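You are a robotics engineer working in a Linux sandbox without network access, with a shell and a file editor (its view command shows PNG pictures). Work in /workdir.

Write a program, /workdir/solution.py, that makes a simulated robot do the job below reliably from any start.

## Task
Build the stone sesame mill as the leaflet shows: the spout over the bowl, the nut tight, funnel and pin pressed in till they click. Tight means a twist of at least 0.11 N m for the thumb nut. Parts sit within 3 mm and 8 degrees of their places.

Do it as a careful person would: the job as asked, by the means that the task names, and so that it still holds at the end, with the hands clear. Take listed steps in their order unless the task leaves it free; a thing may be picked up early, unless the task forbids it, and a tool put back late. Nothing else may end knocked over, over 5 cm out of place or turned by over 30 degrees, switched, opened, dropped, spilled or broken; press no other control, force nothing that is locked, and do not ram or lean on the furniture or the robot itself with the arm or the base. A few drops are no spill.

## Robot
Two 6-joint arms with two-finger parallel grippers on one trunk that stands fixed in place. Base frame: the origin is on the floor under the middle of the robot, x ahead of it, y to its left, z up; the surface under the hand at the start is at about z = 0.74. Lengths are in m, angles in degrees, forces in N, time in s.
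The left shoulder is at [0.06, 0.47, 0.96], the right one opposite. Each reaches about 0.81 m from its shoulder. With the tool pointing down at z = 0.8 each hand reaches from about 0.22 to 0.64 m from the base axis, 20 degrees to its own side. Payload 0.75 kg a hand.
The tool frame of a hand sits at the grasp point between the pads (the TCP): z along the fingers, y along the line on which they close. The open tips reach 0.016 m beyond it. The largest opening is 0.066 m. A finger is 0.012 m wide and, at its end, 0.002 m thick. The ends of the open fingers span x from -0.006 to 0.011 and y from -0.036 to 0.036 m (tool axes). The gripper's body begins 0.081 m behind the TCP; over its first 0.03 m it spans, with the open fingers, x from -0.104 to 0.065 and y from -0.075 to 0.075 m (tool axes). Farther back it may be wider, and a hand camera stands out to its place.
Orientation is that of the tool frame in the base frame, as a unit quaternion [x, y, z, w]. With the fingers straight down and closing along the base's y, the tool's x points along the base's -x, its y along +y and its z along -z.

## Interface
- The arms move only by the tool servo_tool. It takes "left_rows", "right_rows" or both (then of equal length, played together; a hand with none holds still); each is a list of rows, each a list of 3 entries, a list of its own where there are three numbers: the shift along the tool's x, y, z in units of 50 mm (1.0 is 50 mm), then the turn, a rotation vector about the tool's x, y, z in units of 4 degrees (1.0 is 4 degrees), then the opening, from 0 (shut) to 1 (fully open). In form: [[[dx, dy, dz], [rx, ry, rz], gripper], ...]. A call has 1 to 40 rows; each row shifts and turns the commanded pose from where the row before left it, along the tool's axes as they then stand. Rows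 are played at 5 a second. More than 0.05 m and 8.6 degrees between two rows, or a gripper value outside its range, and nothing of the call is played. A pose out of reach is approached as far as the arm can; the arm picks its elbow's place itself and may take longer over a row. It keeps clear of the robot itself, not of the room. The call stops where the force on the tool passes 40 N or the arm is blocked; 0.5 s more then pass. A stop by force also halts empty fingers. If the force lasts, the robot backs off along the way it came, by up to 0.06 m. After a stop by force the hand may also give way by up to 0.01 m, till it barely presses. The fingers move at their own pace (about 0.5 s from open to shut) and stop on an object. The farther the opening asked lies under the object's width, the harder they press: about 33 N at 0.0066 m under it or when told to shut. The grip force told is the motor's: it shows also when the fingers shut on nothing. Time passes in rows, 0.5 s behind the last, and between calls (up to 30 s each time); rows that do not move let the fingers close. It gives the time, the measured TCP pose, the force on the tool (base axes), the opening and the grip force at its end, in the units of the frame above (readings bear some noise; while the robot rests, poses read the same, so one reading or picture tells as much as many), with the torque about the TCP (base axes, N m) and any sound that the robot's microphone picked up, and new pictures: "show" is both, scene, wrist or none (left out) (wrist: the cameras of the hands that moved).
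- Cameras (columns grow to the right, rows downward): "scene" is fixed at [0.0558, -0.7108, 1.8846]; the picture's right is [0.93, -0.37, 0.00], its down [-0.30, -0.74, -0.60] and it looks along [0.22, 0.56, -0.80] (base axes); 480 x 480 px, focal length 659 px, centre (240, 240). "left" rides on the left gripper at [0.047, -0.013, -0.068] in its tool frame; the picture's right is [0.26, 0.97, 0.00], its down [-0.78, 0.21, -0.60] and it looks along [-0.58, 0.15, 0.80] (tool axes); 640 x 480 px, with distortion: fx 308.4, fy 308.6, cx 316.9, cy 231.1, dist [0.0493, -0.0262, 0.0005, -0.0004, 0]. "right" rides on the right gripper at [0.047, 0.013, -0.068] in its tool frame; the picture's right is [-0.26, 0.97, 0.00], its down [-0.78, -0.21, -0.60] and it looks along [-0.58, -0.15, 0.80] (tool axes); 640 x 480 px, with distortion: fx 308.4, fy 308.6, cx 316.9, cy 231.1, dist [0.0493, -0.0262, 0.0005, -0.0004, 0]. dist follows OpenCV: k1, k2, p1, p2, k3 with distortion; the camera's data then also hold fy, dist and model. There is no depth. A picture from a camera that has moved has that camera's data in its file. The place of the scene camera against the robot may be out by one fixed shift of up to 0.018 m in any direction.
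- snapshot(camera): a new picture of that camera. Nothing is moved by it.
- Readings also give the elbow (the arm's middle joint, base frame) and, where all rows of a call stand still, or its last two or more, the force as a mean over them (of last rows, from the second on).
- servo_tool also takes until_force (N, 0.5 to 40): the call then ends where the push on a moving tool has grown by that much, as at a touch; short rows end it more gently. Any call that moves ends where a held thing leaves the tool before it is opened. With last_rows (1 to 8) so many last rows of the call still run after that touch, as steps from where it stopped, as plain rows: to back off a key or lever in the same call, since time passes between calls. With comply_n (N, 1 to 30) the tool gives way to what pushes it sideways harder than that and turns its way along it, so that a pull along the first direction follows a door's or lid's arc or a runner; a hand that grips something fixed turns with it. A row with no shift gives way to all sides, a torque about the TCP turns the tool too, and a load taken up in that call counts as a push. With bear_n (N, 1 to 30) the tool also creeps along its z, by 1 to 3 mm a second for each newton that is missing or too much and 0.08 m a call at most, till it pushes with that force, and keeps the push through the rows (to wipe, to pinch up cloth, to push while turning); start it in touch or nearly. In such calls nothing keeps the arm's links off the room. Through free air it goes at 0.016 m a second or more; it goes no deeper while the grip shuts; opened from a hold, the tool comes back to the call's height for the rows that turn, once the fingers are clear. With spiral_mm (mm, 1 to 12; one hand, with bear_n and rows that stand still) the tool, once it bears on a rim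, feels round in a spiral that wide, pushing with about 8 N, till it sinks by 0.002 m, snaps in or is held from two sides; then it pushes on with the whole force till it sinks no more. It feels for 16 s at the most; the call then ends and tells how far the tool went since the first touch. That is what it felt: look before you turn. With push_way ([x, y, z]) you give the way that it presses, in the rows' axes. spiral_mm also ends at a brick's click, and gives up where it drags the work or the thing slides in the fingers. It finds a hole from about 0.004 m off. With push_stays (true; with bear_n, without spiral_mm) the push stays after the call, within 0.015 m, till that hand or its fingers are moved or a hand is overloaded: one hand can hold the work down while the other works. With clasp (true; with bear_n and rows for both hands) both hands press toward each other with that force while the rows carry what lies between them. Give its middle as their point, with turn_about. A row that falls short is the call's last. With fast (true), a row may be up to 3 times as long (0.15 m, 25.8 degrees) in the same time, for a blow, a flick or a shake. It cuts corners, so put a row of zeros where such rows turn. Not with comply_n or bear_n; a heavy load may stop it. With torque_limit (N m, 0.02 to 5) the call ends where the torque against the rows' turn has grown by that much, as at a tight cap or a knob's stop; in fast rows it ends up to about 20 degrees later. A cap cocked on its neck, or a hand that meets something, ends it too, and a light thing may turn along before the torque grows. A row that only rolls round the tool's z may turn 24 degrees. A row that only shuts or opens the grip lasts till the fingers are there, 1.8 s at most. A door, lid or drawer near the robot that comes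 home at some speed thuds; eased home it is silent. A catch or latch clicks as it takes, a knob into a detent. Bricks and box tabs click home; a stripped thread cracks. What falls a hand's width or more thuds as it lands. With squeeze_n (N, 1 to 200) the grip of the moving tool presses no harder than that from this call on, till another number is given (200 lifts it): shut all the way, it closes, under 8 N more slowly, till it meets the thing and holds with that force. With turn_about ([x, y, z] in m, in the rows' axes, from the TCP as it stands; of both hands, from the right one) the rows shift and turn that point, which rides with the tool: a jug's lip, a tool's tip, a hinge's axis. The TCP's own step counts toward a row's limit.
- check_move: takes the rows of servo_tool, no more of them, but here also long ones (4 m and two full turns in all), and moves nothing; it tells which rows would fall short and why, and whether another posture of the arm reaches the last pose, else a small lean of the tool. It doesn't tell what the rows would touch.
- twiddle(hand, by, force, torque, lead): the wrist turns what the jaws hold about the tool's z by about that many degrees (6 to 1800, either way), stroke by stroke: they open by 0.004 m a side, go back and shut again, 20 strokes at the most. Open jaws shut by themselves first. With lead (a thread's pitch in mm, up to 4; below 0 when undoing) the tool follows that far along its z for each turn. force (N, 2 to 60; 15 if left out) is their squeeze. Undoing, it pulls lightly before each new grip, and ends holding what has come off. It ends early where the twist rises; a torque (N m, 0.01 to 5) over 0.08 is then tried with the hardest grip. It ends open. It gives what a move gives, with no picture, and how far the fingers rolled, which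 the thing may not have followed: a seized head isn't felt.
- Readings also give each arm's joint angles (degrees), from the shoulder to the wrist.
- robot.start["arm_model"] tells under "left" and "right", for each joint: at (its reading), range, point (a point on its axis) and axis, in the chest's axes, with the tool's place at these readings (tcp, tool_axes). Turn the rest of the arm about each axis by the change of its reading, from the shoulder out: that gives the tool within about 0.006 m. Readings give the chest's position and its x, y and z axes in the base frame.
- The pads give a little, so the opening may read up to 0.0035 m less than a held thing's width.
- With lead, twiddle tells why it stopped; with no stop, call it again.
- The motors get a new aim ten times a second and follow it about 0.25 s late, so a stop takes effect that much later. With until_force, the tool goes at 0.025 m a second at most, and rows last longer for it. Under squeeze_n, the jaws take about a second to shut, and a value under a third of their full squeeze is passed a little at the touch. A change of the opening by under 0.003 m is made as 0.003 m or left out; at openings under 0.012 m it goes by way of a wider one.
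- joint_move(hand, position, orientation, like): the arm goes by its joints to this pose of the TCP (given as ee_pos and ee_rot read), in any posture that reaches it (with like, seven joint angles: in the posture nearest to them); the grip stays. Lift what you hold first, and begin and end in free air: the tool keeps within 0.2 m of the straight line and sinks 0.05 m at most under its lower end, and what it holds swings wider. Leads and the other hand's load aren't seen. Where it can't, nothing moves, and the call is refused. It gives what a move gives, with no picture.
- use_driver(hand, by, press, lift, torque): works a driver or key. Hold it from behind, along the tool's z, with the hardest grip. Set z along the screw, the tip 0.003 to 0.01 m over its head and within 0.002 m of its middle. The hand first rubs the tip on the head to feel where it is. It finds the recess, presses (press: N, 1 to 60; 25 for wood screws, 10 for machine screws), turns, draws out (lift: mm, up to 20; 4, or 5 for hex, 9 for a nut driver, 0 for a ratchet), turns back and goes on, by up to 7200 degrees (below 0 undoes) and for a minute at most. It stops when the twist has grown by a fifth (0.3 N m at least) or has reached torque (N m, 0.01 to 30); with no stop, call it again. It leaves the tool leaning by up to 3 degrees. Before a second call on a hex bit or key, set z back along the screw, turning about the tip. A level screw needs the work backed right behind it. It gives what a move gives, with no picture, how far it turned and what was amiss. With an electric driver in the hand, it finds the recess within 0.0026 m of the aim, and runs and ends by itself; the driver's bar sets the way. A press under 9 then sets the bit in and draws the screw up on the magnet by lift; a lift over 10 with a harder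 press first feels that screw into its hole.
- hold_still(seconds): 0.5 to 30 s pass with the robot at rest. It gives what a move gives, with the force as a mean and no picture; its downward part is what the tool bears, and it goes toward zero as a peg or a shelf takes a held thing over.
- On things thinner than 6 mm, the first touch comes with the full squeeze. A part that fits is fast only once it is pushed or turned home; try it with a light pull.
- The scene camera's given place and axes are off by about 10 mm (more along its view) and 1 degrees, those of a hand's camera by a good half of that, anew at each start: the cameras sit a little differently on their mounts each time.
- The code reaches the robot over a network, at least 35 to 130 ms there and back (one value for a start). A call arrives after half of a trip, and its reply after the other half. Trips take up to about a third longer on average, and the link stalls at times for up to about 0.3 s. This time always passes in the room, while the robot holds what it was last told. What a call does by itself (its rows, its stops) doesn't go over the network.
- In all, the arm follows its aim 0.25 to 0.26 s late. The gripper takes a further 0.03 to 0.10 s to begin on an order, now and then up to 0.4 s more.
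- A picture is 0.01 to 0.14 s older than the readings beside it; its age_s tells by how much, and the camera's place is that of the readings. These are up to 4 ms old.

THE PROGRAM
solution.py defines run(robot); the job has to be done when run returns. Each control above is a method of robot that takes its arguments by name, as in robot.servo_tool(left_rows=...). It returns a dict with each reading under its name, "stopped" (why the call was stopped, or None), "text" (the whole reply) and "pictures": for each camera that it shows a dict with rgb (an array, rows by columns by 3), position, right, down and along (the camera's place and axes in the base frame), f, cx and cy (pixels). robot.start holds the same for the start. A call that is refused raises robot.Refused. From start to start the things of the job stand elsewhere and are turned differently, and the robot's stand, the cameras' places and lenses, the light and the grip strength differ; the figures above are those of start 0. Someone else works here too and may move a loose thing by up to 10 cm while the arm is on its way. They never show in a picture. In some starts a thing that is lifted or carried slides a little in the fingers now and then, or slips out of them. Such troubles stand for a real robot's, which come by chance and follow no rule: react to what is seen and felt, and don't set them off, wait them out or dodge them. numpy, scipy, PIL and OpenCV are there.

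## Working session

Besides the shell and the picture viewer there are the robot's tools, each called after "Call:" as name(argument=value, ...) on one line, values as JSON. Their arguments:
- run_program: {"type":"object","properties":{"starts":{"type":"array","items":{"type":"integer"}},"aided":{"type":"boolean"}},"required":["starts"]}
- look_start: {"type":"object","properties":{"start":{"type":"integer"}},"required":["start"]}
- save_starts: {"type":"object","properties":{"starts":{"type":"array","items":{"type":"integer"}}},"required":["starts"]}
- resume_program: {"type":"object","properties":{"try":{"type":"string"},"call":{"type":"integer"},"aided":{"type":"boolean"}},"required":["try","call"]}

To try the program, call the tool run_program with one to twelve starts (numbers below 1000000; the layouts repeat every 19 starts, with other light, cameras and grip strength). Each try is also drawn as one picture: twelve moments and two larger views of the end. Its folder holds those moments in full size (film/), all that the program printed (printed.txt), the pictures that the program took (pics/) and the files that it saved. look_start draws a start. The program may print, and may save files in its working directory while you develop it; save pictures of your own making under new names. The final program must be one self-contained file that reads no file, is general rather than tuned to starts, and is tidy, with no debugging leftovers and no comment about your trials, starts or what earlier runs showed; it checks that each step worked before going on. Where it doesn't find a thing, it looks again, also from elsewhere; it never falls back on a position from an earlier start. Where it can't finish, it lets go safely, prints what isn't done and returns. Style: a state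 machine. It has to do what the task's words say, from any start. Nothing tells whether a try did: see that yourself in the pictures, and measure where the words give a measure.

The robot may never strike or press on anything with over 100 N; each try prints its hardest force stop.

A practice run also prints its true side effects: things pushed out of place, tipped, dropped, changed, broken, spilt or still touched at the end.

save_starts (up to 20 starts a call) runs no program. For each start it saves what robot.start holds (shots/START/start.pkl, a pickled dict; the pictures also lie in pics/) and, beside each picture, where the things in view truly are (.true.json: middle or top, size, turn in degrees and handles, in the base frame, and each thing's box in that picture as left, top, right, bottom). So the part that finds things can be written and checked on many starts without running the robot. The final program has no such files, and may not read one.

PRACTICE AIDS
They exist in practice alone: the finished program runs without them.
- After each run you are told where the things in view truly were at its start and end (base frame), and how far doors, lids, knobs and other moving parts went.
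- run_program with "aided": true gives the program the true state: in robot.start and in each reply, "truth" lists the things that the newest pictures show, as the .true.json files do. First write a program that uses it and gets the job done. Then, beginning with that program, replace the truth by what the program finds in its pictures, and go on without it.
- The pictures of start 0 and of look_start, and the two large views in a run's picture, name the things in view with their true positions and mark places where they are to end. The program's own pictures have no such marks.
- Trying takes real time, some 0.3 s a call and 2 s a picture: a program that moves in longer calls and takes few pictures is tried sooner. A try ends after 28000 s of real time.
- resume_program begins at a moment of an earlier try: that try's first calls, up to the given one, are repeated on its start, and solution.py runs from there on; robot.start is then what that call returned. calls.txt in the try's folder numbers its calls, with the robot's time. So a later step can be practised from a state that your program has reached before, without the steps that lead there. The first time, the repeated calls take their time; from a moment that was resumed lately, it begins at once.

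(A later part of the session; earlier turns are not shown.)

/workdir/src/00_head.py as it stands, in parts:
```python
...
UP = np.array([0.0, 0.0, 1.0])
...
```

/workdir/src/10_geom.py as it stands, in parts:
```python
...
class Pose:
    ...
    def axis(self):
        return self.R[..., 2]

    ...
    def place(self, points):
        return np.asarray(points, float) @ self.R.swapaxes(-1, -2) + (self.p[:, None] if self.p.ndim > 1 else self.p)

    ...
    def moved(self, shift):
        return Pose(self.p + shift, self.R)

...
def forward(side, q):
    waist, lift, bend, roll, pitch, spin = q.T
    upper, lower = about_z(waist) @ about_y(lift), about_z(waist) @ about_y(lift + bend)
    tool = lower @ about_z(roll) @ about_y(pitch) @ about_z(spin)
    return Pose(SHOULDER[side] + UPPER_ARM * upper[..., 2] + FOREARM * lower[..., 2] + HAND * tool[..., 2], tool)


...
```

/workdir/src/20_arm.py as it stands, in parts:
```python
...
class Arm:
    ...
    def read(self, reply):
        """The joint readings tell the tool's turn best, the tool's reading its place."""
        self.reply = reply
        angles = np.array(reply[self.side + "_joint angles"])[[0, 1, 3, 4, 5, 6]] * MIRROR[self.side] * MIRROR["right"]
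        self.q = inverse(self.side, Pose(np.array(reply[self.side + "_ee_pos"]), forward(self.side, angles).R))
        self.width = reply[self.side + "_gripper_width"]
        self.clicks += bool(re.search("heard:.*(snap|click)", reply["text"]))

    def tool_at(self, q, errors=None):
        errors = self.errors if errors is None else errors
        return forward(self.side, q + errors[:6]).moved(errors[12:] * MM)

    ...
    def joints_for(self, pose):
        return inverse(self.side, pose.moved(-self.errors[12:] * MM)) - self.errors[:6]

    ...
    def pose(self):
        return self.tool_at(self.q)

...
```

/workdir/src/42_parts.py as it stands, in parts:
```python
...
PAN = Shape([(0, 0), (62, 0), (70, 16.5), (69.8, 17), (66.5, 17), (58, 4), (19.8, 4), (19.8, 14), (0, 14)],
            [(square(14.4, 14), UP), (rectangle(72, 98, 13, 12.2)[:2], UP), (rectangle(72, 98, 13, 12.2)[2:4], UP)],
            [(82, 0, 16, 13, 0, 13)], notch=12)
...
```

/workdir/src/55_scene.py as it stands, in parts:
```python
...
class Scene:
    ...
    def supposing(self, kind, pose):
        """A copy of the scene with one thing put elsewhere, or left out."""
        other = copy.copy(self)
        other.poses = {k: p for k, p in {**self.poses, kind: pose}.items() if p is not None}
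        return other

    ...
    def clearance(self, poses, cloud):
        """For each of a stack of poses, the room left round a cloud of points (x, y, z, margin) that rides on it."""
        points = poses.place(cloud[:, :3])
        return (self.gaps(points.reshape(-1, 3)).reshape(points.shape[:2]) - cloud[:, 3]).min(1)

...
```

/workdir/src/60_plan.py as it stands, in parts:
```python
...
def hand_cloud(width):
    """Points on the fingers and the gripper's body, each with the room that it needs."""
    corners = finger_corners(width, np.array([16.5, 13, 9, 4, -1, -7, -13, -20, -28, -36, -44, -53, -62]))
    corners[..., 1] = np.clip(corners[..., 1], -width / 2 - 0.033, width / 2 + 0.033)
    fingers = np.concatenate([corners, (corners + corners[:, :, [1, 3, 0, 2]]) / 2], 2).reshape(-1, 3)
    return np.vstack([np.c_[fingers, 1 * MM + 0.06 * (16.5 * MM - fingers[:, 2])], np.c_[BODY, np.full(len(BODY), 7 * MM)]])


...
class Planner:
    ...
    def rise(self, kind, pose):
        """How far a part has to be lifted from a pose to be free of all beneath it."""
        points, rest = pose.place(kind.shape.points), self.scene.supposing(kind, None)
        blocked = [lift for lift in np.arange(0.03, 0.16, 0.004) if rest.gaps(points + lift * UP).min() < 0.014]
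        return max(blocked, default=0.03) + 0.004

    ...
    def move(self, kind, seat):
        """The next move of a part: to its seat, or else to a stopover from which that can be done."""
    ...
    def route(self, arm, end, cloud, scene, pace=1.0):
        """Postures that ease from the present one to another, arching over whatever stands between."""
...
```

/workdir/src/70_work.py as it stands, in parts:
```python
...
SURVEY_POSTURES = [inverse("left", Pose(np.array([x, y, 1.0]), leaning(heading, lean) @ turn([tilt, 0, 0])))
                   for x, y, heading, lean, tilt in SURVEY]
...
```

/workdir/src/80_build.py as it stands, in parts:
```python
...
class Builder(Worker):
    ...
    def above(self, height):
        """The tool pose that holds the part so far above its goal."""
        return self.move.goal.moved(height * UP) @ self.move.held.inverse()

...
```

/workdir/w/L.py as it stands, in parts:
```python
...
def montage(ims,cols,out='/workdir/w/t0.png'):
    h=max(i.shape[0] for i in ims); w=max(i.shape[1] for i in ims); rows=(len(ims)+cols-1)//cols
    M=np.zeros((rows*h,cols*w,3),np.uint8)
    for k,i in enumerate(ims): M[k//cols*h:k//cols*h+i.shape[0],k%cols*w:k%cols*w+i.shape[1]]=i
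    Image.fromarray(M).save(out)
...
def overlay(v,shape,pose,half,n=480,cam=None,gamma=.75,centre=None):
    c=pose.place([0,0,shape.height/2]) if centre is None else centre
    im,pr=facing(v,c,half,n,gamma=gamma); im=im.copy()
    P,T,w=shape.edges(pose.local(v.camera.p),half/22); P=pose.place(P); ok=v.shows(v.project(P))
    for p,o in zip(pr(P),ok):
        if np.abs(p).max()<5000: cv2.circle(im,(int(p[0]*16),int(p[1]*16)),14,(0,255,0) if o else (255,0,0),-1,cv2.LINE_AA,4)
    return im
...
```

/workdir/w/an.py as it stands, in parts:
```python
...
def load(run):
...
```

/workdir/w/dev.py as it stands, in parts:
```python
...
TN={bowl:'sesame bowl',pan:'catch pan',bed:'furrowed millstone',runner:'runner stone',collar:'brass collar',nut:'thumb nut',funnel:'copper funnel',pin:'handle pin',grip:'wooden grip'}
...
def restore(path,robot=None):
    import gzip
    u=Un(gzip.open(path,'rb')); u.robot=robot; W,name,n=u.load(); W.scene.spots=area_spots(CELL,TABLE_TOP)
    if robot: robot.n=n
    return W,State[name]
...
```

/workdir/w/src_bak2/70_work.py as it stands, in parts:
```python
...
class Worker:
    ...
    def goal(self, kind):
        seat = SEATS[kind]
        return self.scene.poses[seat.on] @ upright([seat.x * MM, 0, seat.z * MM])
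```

```bash
cd /workdir; for s in 7 10; do grep -B3 -A1 "TROUBLE the left arm was stopped: out of" runs/027_start$s/log.txt | cut -c1-520; done; grep -h "^   call" runs/027_start{0,1,2,4,6,7,10}/log.txt | sed 's/call [0-9]* //; s/[0-9]\+/N/g' | cut -c1-140 | sort | uniq -c | sort -rn | head -8; grep -n "^8[23][0-9]\b" runs/027_start7/calls.txt | tail -6 | cut -c1-200; tail -3 runs/027_start7/calls.txt | cut -c1-200
```

```text
   inspect handle pin left sup 0.25 moved [ 0.6 -3.4 -6.1] tilt 87 yaw 77.8  hover 1.9 [0.6845 0.1551 0.7496] [0.471, 0.068, 0.894] -150.0
   seek handle pin [([0.452, -0.346, 0.756], 0.206, 0.1, 0.047), ([0.549, -0.345, 0.753], 0.199, 0.11, 0.047), ([0.24, 0.132, 0.739], 0.158, 0.26, 0.103)]
   call 832 servo_tool ["left hand out of reach, approached as far as the arm can: row 10 (row 10: the arm would meet the robot's body; short by 0.001 m and 7.0 degrees)"]
TROUBLE the left arm was stopped: out of reach
RECOVER handle pin n 832 t 1783
   inspect thumb nut left sup 0.22 moved [ 5.5 -2.8  3.6] tilt 55 yaw 0.5  hover 5.3 [0.5155 0.0728 0.7604] [0.439, 0.012, 0.907] 2.0
   seek thumb nut [([0.197, 0.104, 0.76], 0.289, 0.5, 0.267), ([0.2, -0.117, 0.758], 0.284, 0.36, 0.194), ([0.197, -0.082, 0.762], 0.235, 0.53, 0.255)]
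   call 527 servo_tool ["left hand out of reach, approached as far as the arm can: row 15 (row 15: the arm would meet the robot's body; short by 0.006 m and 1.0 degrees)"]
TROUBLE the left arm was stopped: out of reach
RECOVER thumb nut n 527 t 1193
      4    servo_tool ['stopped in row N (left hand): the held thing left the tool; the commanded pose is now the measured one']
      3    servo_tool ['heard: snap']
      2    servo_tool ["left hand out of reach, approached as far as the arm can: row N (row N: the arm would meet the robot's body; short by N.N m 
827:827 1773.6 s snapshot
828:828 1776.0 s servo_tool
829:829 1776.1 s snapshot
830:830 1784.8 s servo_tool
831:831 1784.9 s snapshot
832:832 1787.5 s servo_tool
830 1784.8 s servo_tool
831 1784.9 s snapshot
832 1787.5 s servo_tool
```

```bash
cd /workdir; export OMP_NUM_THREADS=1; cd runs/027_start9/ck; mkdir -p ../ck2; mv 129_* 112_* 110_* 9?_* ../ck2/ 2>/dev/null; cd ..; rm -rf ck; mv ck2 ck; cd ../..; cat > w/v1.py <<'EOF'
exec(open('w/L.py').read())
W,_=restore(glob.glob('runs/027_start9/ck/129_PLAN*')[0]); ims=[]
for v in W.close_ups: ims.append(overlay(v,PAN,W.scene.poses[pan],.12,500))
montage(ims,2)
for f in glob.glob('runs/027_start7/ck/832_REC*')+glob.glob('runs/027_start10/ck/527_REC*'):
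    W,_=restore(f); a=W.arms[0]; print(a.q.round(0),a.pose.p.round(3),a.pose.axis.round(2),a.pose.place([0,0,-.2]).round(3))
    T=W.scene.table; xs=W.scene.spots[...,0]; print('table x',xs[T].min(),[round(xs[:,j][T[:,j]].min(),3) for j in range(60,700,80) if T[:,j].any()])
print([round(float(forward('left',q).place([0,0,-.2])[0]),2) for q in SURVEY_POSTURES])
EOF
python3 w/v1.py
```

```text
[-62.  34. 107.   6.  35.  -8.] [0.245 0.145 0.78 ] [ 0.05 -0.06 -1.  ] [0.236 0.156 0.979]
table x 0.24200000000000002 [np.float64(0.242), np.float64(0.242), np.float64(0.242), np.float64(0.242), np.float64(0.244), np.float64(0.244), np.float64(0.244)]
[-63.  31. 102.  -6.  43.  50.] [0.225 0.122 0.817] [-0.05 -0.08 -1.  ] [0.234 0.138 1.016]
table x 0.2 [np.float64(0.202), np.float64(0.202), np.float64(0.202), np.float64(0.2), np.float64(0.2), np.float64(0.2), np.float64(0.2)]
[0.41, 0.33, 0.5, 0.52, 0.42, 0.29, 0.49, 0.43, 0.33]
```

View /workdir/w/t0.png

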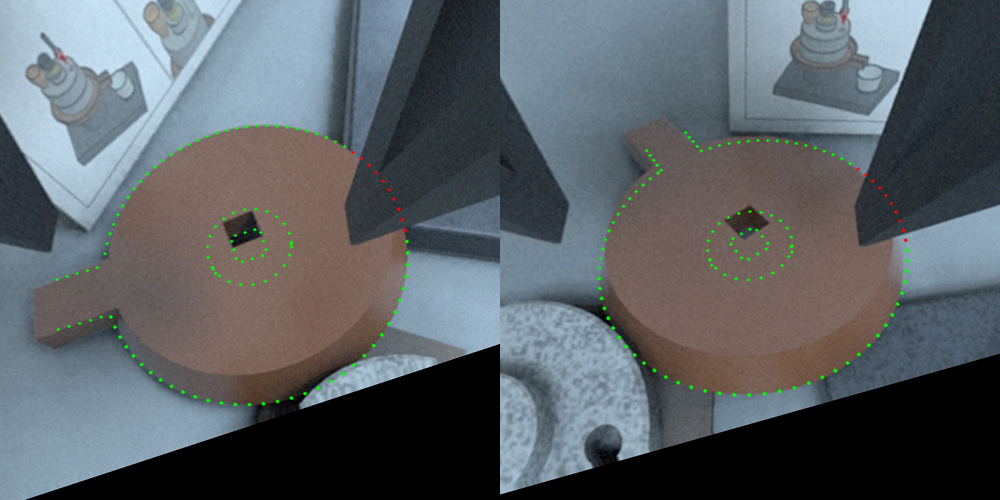

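```bash
cd /workdir; for s in 0 1 2 4 6 7 9 10; do echo "== $s"; awk '/^[A-Z_]+ .*n [0-9]+ t/{k=$2} /shut lag/{printf "%s%s shut %s |", (o?"\n":""), k, $(NF-2); o=1} /in hand/{x=$0; sub(/.*\] moved/,"",x); sub(/wide.*\] w/,"w",x); gsub(/ +/," ",x); printf "%s |", x} /^TROUBLE.*left the tool/{printf " LOST"} END{print ""}' runs/027_start$s/log.txt | grep -E "^(catch|furrowed|runner)" | head -4| cut -c1-150; done; grep -B4 "^TROUBLE" runs/020_start9/log.txt | cut -c1-170 | head
```

```text
== 0
catch shut 38.9 | [-0.6 0.1 -0. ] [ 0.9 -0.2 -0.6] w 38.9 | [-0.6 0.1 -0.1] [ 0.6 -0.1 -1.4] w 38.9 |
furrowed shut 31.4 | [0.1 0.2 0. ] [ 0.1 0.1 -0.2] w 31.4 | [0.3 0.2 0. ] [-0.5 0.1 -0.9] w 31.4 |
runner shut 39.2 | [-0.1 0.5 0.1] [0. 0.1 0. ] w 39.2 | [0. 0.4 0.1] [ 0.2 0.1 -0.1] w 39.2 |
== 1
catch shut 39.0 | [-1. 0.1 1.3] [-0.1 -0.3 -0.6] w 39.0 | [-1. 0.1 1.2] [-0.4 -0.3 -1.1] w 39.0 |
furrowed shut 31.5 | [ 0.2 -0.1 -0.4] [0.1 0.4 0.1] w 31.5 | [ 1.5 -0.1 0.6] [0.5 0.7 0.2] w 31.3 |
runner shut 39.1 | [ 0.2 -0.4 -0. ] [-0.2 -0.1 -0.7] w 39.0 | [ 0.2 -0.4 -0. ] [-0.1 -0.2 -0.7] w 39.0 |
== 2
catch shut 38.9 | [-0.6 0.1 0.4] [-0.3 -0.1 0.1] w 38.9 | [ 0.1 -0. -0. ] [-0.1 0.1 -0.3] w 38.9 |
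furrowed shut 31.4 | [-0.1 -0. -0.4] [-0.2 -0.1 0.1] w 31.4 | [-0. -0.1 -0.4] [ 0.1 -0.1 0.4] w 31.4 |
runner shut 39.6 | [-0.1 -0. 0. ] [ 0.1 -0.3 0.2] w 39.6 | [2. 0.2 0.8] [0. 0.9 0.8] w 39.6 |
== 4
catch shut 39.4 | [-0.3 -0.1 -0.1] [-0. -0.3 -0.7] w 39.4 | [ 0.2 -0.1 -0.1] [-0.3 0.2 -0.6] w 39.4 |
furrowed shut 31.4 | [ 0.4 -0.8 -0.5] [ 0.9 -0. -0.6] w 31.4 | [ 0.4 -0.8 -0.4] [ 1. -0.1 -0.1] w 31.4 |
runner shut 39.0 | [ 0. -0.3 -0.2] [ 0.3 -0.2 0.3] w 39.0 | [ 0.1 -0.3 -0.1] [0.4 0.1 0.1] w 39.0 |
== 6
catch shut 39.2 | [-1.1 -0.1 0.8] [-0.3 0.2 -0.9] w 39.2 | [-0.9 -0.1 0.6] [ 0.2 0.1 -0.3] w 39.2 |
furrowed shut 31.6 | [ 1. -0.3 -0.5] [ 0.2 0.4 -0.4] w 31.6 | [ 1. -0.3 -0.4] [ 0.2 0.3 -0.4] w 31.6 |
runner shut 39.2 | [-0. 0. 0.1] [-0.2 -0. -0.3] w 39.2 | [0. 0. 0.2] [-0.4 -0.4 -0.6] w 39.2 |
== 7
catch shut 39.1 | [-1.3 -0. 1.3] [ 0.1 -0.2 0. ] w 39.1 | [-0.4 -0.1 -0.3] [0.9 0.5 0.2] w 39.1 |
furrowed shut 31.4 | [-0.1 0.2 -0. ] [0.2 0.1 0.6] w 31.4 | [ 0.1 0.1 -0.1] [0.4 0.2 0.4] w 31.4 |
runner shut 39.1 | [-0.2 0.5 -0.1] [ 0. -0.2 0.7] w 39.1 | [0.7 0.6 0.3] [1.4 1.1 3.2] w 38.6 |
== 9
catch shut 39.0 | [-0.8 -0.2 0.1] [-0.1 0.2 0.2] w 39.0 | LOST
== 10
catch shut 39.4 | [-1. -0.2 0. ] [ 0.3 0.2 -0.1] w 39.4 | [-0.8 -0.2 -0.2] [0.7 0.2 0.6] w 39.4 |
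furrowed shut 31.7 | [ 0.3 -0.4 -0.5] [-0. -0.1 0.1] w 31.7 | LOST
furrowed shut 31.7 | [-0.1 -0.5 -0.5] [0.3 0. 0. ] w 31.7 | [-0.1 -0.6 -0.5] [0.3 0. 0.1] w 31.7 |
runner shut 39.2 | [-0.2 -0.4 -0.1] [0.4 0.5 0.2] w 39.2 | [-0.1 -0.4 -0. ] [0.3 0.6 0.2] w 39.2 |
      down 0 lag [-0.5 -0.6  0.9] dq [-0.11 -0.12 -0.01  0.2   0.19 -0.37] F [0.1, 0.4, 4.4] M [-0.02, 0.26, -0.15] w 41.0 n 141
   refit furrowed stone sup 0.38 n 554 moved [-0.2  0.1  0.1] [-0.1  0.2 -0.1]
      shut lag [-0.3 -0.3  0.8] dq [-0.04 -0.06 -0.07  0.09  0.23 -0.15] F [-8.7, -0.8, 4.5] M [0.18, -0.26, 0.09] w 31.5 n 143
   call 144 servo_tool ['stopped in row 7 (left hand): the held thing left the tool; the commanded pose is now the measured one']
TROUBLE the left arm was stopped: stopped in row 7 (left hand): the held thing left the tool; the commanded pose is now the measured one
```

```bash
cd /workdir; export OMP_NUM_THREADS=1; cat > w/v1.py <<'EOF'
exec(open('w/L.py').read())
for f,row in ((glob.glob('runs/027_start9/ck/110_REC*')[0],19),(glob.glob('runs/027_start10/ck/142_REC*')[0],32)):
    W,_=restore(f); m=W.move; a=m.arm; k=W.kind; P=W.scene.poses[k]
    print(a.reply['text'][:90],'| part at stop rel goal',((a.pose@m.held).p-m.goal.p).round(3),'F',a.reply[a.side+'_force'],'start rel goal',(P.p-m.goal.p).round(3))
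    a.goal=a.joints_for((P@m.grasp).moved(W.planner.rise(k,P)*UP)); end=a.joints_for(W.above(W.planner.rise(k,m.goal)+.008))
    cloud=np.vstack([hand_cloud(.04),np.pad(m.held.place(k.shape.points),((0,0),(0,1)))]); sc=W.scene.supposing(k,None)
    R=W.planner.route(a,end,cloud,sc,.6); T=a.tool_at(R); room=sc.clearance(T,cloud); pp=(T@m.held).p-m.goal.p
    print(len(R),'rows; (dist,height,room):',' '.join('%d:%d,%d,%d'%(i+1,np.hypot(*p[:2])*1e3,p[2]*1e3,r*1e3) for i,(p,r) in enumerate(zip(pp,room)) if i%2==0))
EOF
python3 w/v1.py; sed -n 108,111p runs/027_start9/calls.txt; sed -n 140,143p runs/027_start10/calls.txt
```

```text
time: 232.4
left_ee_pos: [0.4505, 0.0554, 0.9807]
left_ee_rot: [0.621, 0.728, -0.2, 0.209] | part at stop rel goal [ 0.001 -0.001  0.14 ] F [3.1, -1.5, 1.4] start rel goal [-0.103  0.29  -0.06 ]
19 rows; (dist,height,room): 1:303,-18,40 3:286,-2,36 5:256,22,41 7:215,53,66 9:167,86,65 11:117,116,27 13:71,137,33 15:33,146,40 17:8,144,38 19:0,130,24
time: 289.7
left_ee_pos: [0.4384, 0.013, 0.9906]
left_ee_rot: [0.466, 0.847, -0.107, 0.234 | part at stop rel goal [ 0.002 -0.     0.126] F [-0.1, 1.2, -0.2] start rel goal [ 0.033  0.488 -0.071]
32 rows; (dist,height,room): 1:490,-34,38 3:485,-27,43 5:474,-20,56 7:456,-10,64 9:432,1,47 11:400,14,44 13:362,29,40 15:317,45,85 17:268,61,71 19:216,77,71 21:164,91,72 23:116,103,62 25:73,112,26 27:38,118,24 29:14,119,27 31:1,117,25
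108 227.6 s servo_tool
109 227.7 s snapshot
110 232.4 s servo_tool
111 234.0 s servo_tool
140 282.3 s servo_tool
141 282.4 s snapshot
142 289.7 s servo_tool
143 291.3 s servo_tool
```

```bash
cd /workdir; export OMP_NUM_THREADS=1; cat > w/v1.py <<'EOF'
exec(open('w/L.py').read())
for f in (glob.glob('runs/027_start9/ck/110_REC*')[0],glob.glob('runs/027_start10/ck/142_REC*')[0]):
    W,_=restore(f); a=W.move.arm; print([l for l in a.reply['text'].split('\n') if not l.startswith(('right_','chest','left_e','left_j'))], {k:v for k,v in a.reply.items() if not k.startswith(('left','right','chest','text','truth'))})
    print([(t['name'],t['centre'],t['tilt']) for t in a.reply.get('truth',[]) if t['name']==TN[W.kind]])
EOF
python3 w/v1.py | cut -c1-700; ls runs/027_start10/film | tr '\n' ' '
```

```text
['time: 232.4', 'left_force: [3.1, -1.5, 1.4]', 'left_moment: [0.2, 0.22, -0.16]', 'left_gripper_width: 0.0', 'left_finger_force: 23.2', "left joints allow a turn about the tool's z of: [120.0, -220.0]", 'stopped in row 19 (left hand): the held thing left the tool; the commanded pose is now the measured one'] {'stopped': 'stopped in row 19 (left hand): the held thing left the tool; the commanded pose is now the measured one', 'time': 232.4, 'stopped in row 19 (left hand)': 'the held thing left the tool; the commanded pose is now the measured one'}
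[('catch pan', [0.566, 0.172, 0.76], 170)]
['time: 289.7', 'left_force: [-0.1, 1.2, -0.2]', 'left_moment: [-0.19, -0.09, 0.01]', 'left_gripper_width: 0.0', 'left_finger_force: 16.9', "left joints allow a turn about the tool's z of: [160.0, -180.0]", 'stopped in row 32 (left hand): the held thing left the tool; the commanded pose is now the measured one'] {'stopped': 'stopped in row 32 (left hand): the held thing left the tool; the commanded pose is now the measured one', 'time': 289.7, 'stopped in row 32 (left hand)': 'the held thing left the tool; the commanded pose is now the measured one'}
[('furrowed millstone', [0.555, 0.191, 0.762], 4)]
00_0s.png 01_41s.png 02_86s.png 03_152s.png 04_208s.png 05_280s.png 06_440s.png 07_571s.png 08_705s.png 09_831s.png 10_977s.png 11_1119s.png 
```

```bash
cd /workdir; python3 - <<'EOF'
import glob,json,collections,numpy as np
known={'mill base','sesame bowl','catch pan','furrowed millstone','runner stone','brass collar','wooden grip','thumb nut','copper funnel','handle pin','mill fittings board','millstone board','sesame mill leaflet'}
O=collections.defaultdict(dict)
for f in glob.glob('shots/*/**/*.true.json',recursive=True):
    s=int(f.split('/')[1]); J=json.load(open(f)); J=J if isinstance(J,list) else next(v for v in J.values() if isinstance(v,list))
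    for t in J: O[s][t['name']]=t
for s in sorted(O):
    ys=[t['centre'][1] for n,t in O[s].items() if n in known and 'board' not in n]
    print(s,'y %.2f..%.2f'%(min(ys),max(ys)),[(n,t['centre'][:2],t['foot_top_z'][1]) for n,t in O[s].items() if n not in known])
EOF
```

```text
0 y -0.38..0.46 []
1 y -0.59..0.36 []
2 y -0.35..0.41 []
3 y -0.37..0.38 []
4 y -0.40..0.50 []
5 y -0.37..0.55 []
6 y -0.44..0.44 []
7 y -0.38..0.47 []
8 y -0.42..0.28 []
9 y -0.46..0.43 []
10 y -0.35..0.50 []
11 y -0.38..0.32 []
12 y -0.39..0.40 []
13 y -0.41..0.42 []
14 y -0.41..0.42 []
15 y -0.53..0.43 []
16 y -0.41..0.50 []
17 y -0.40..0.44 []
18 y -0.52..0.38 []
```

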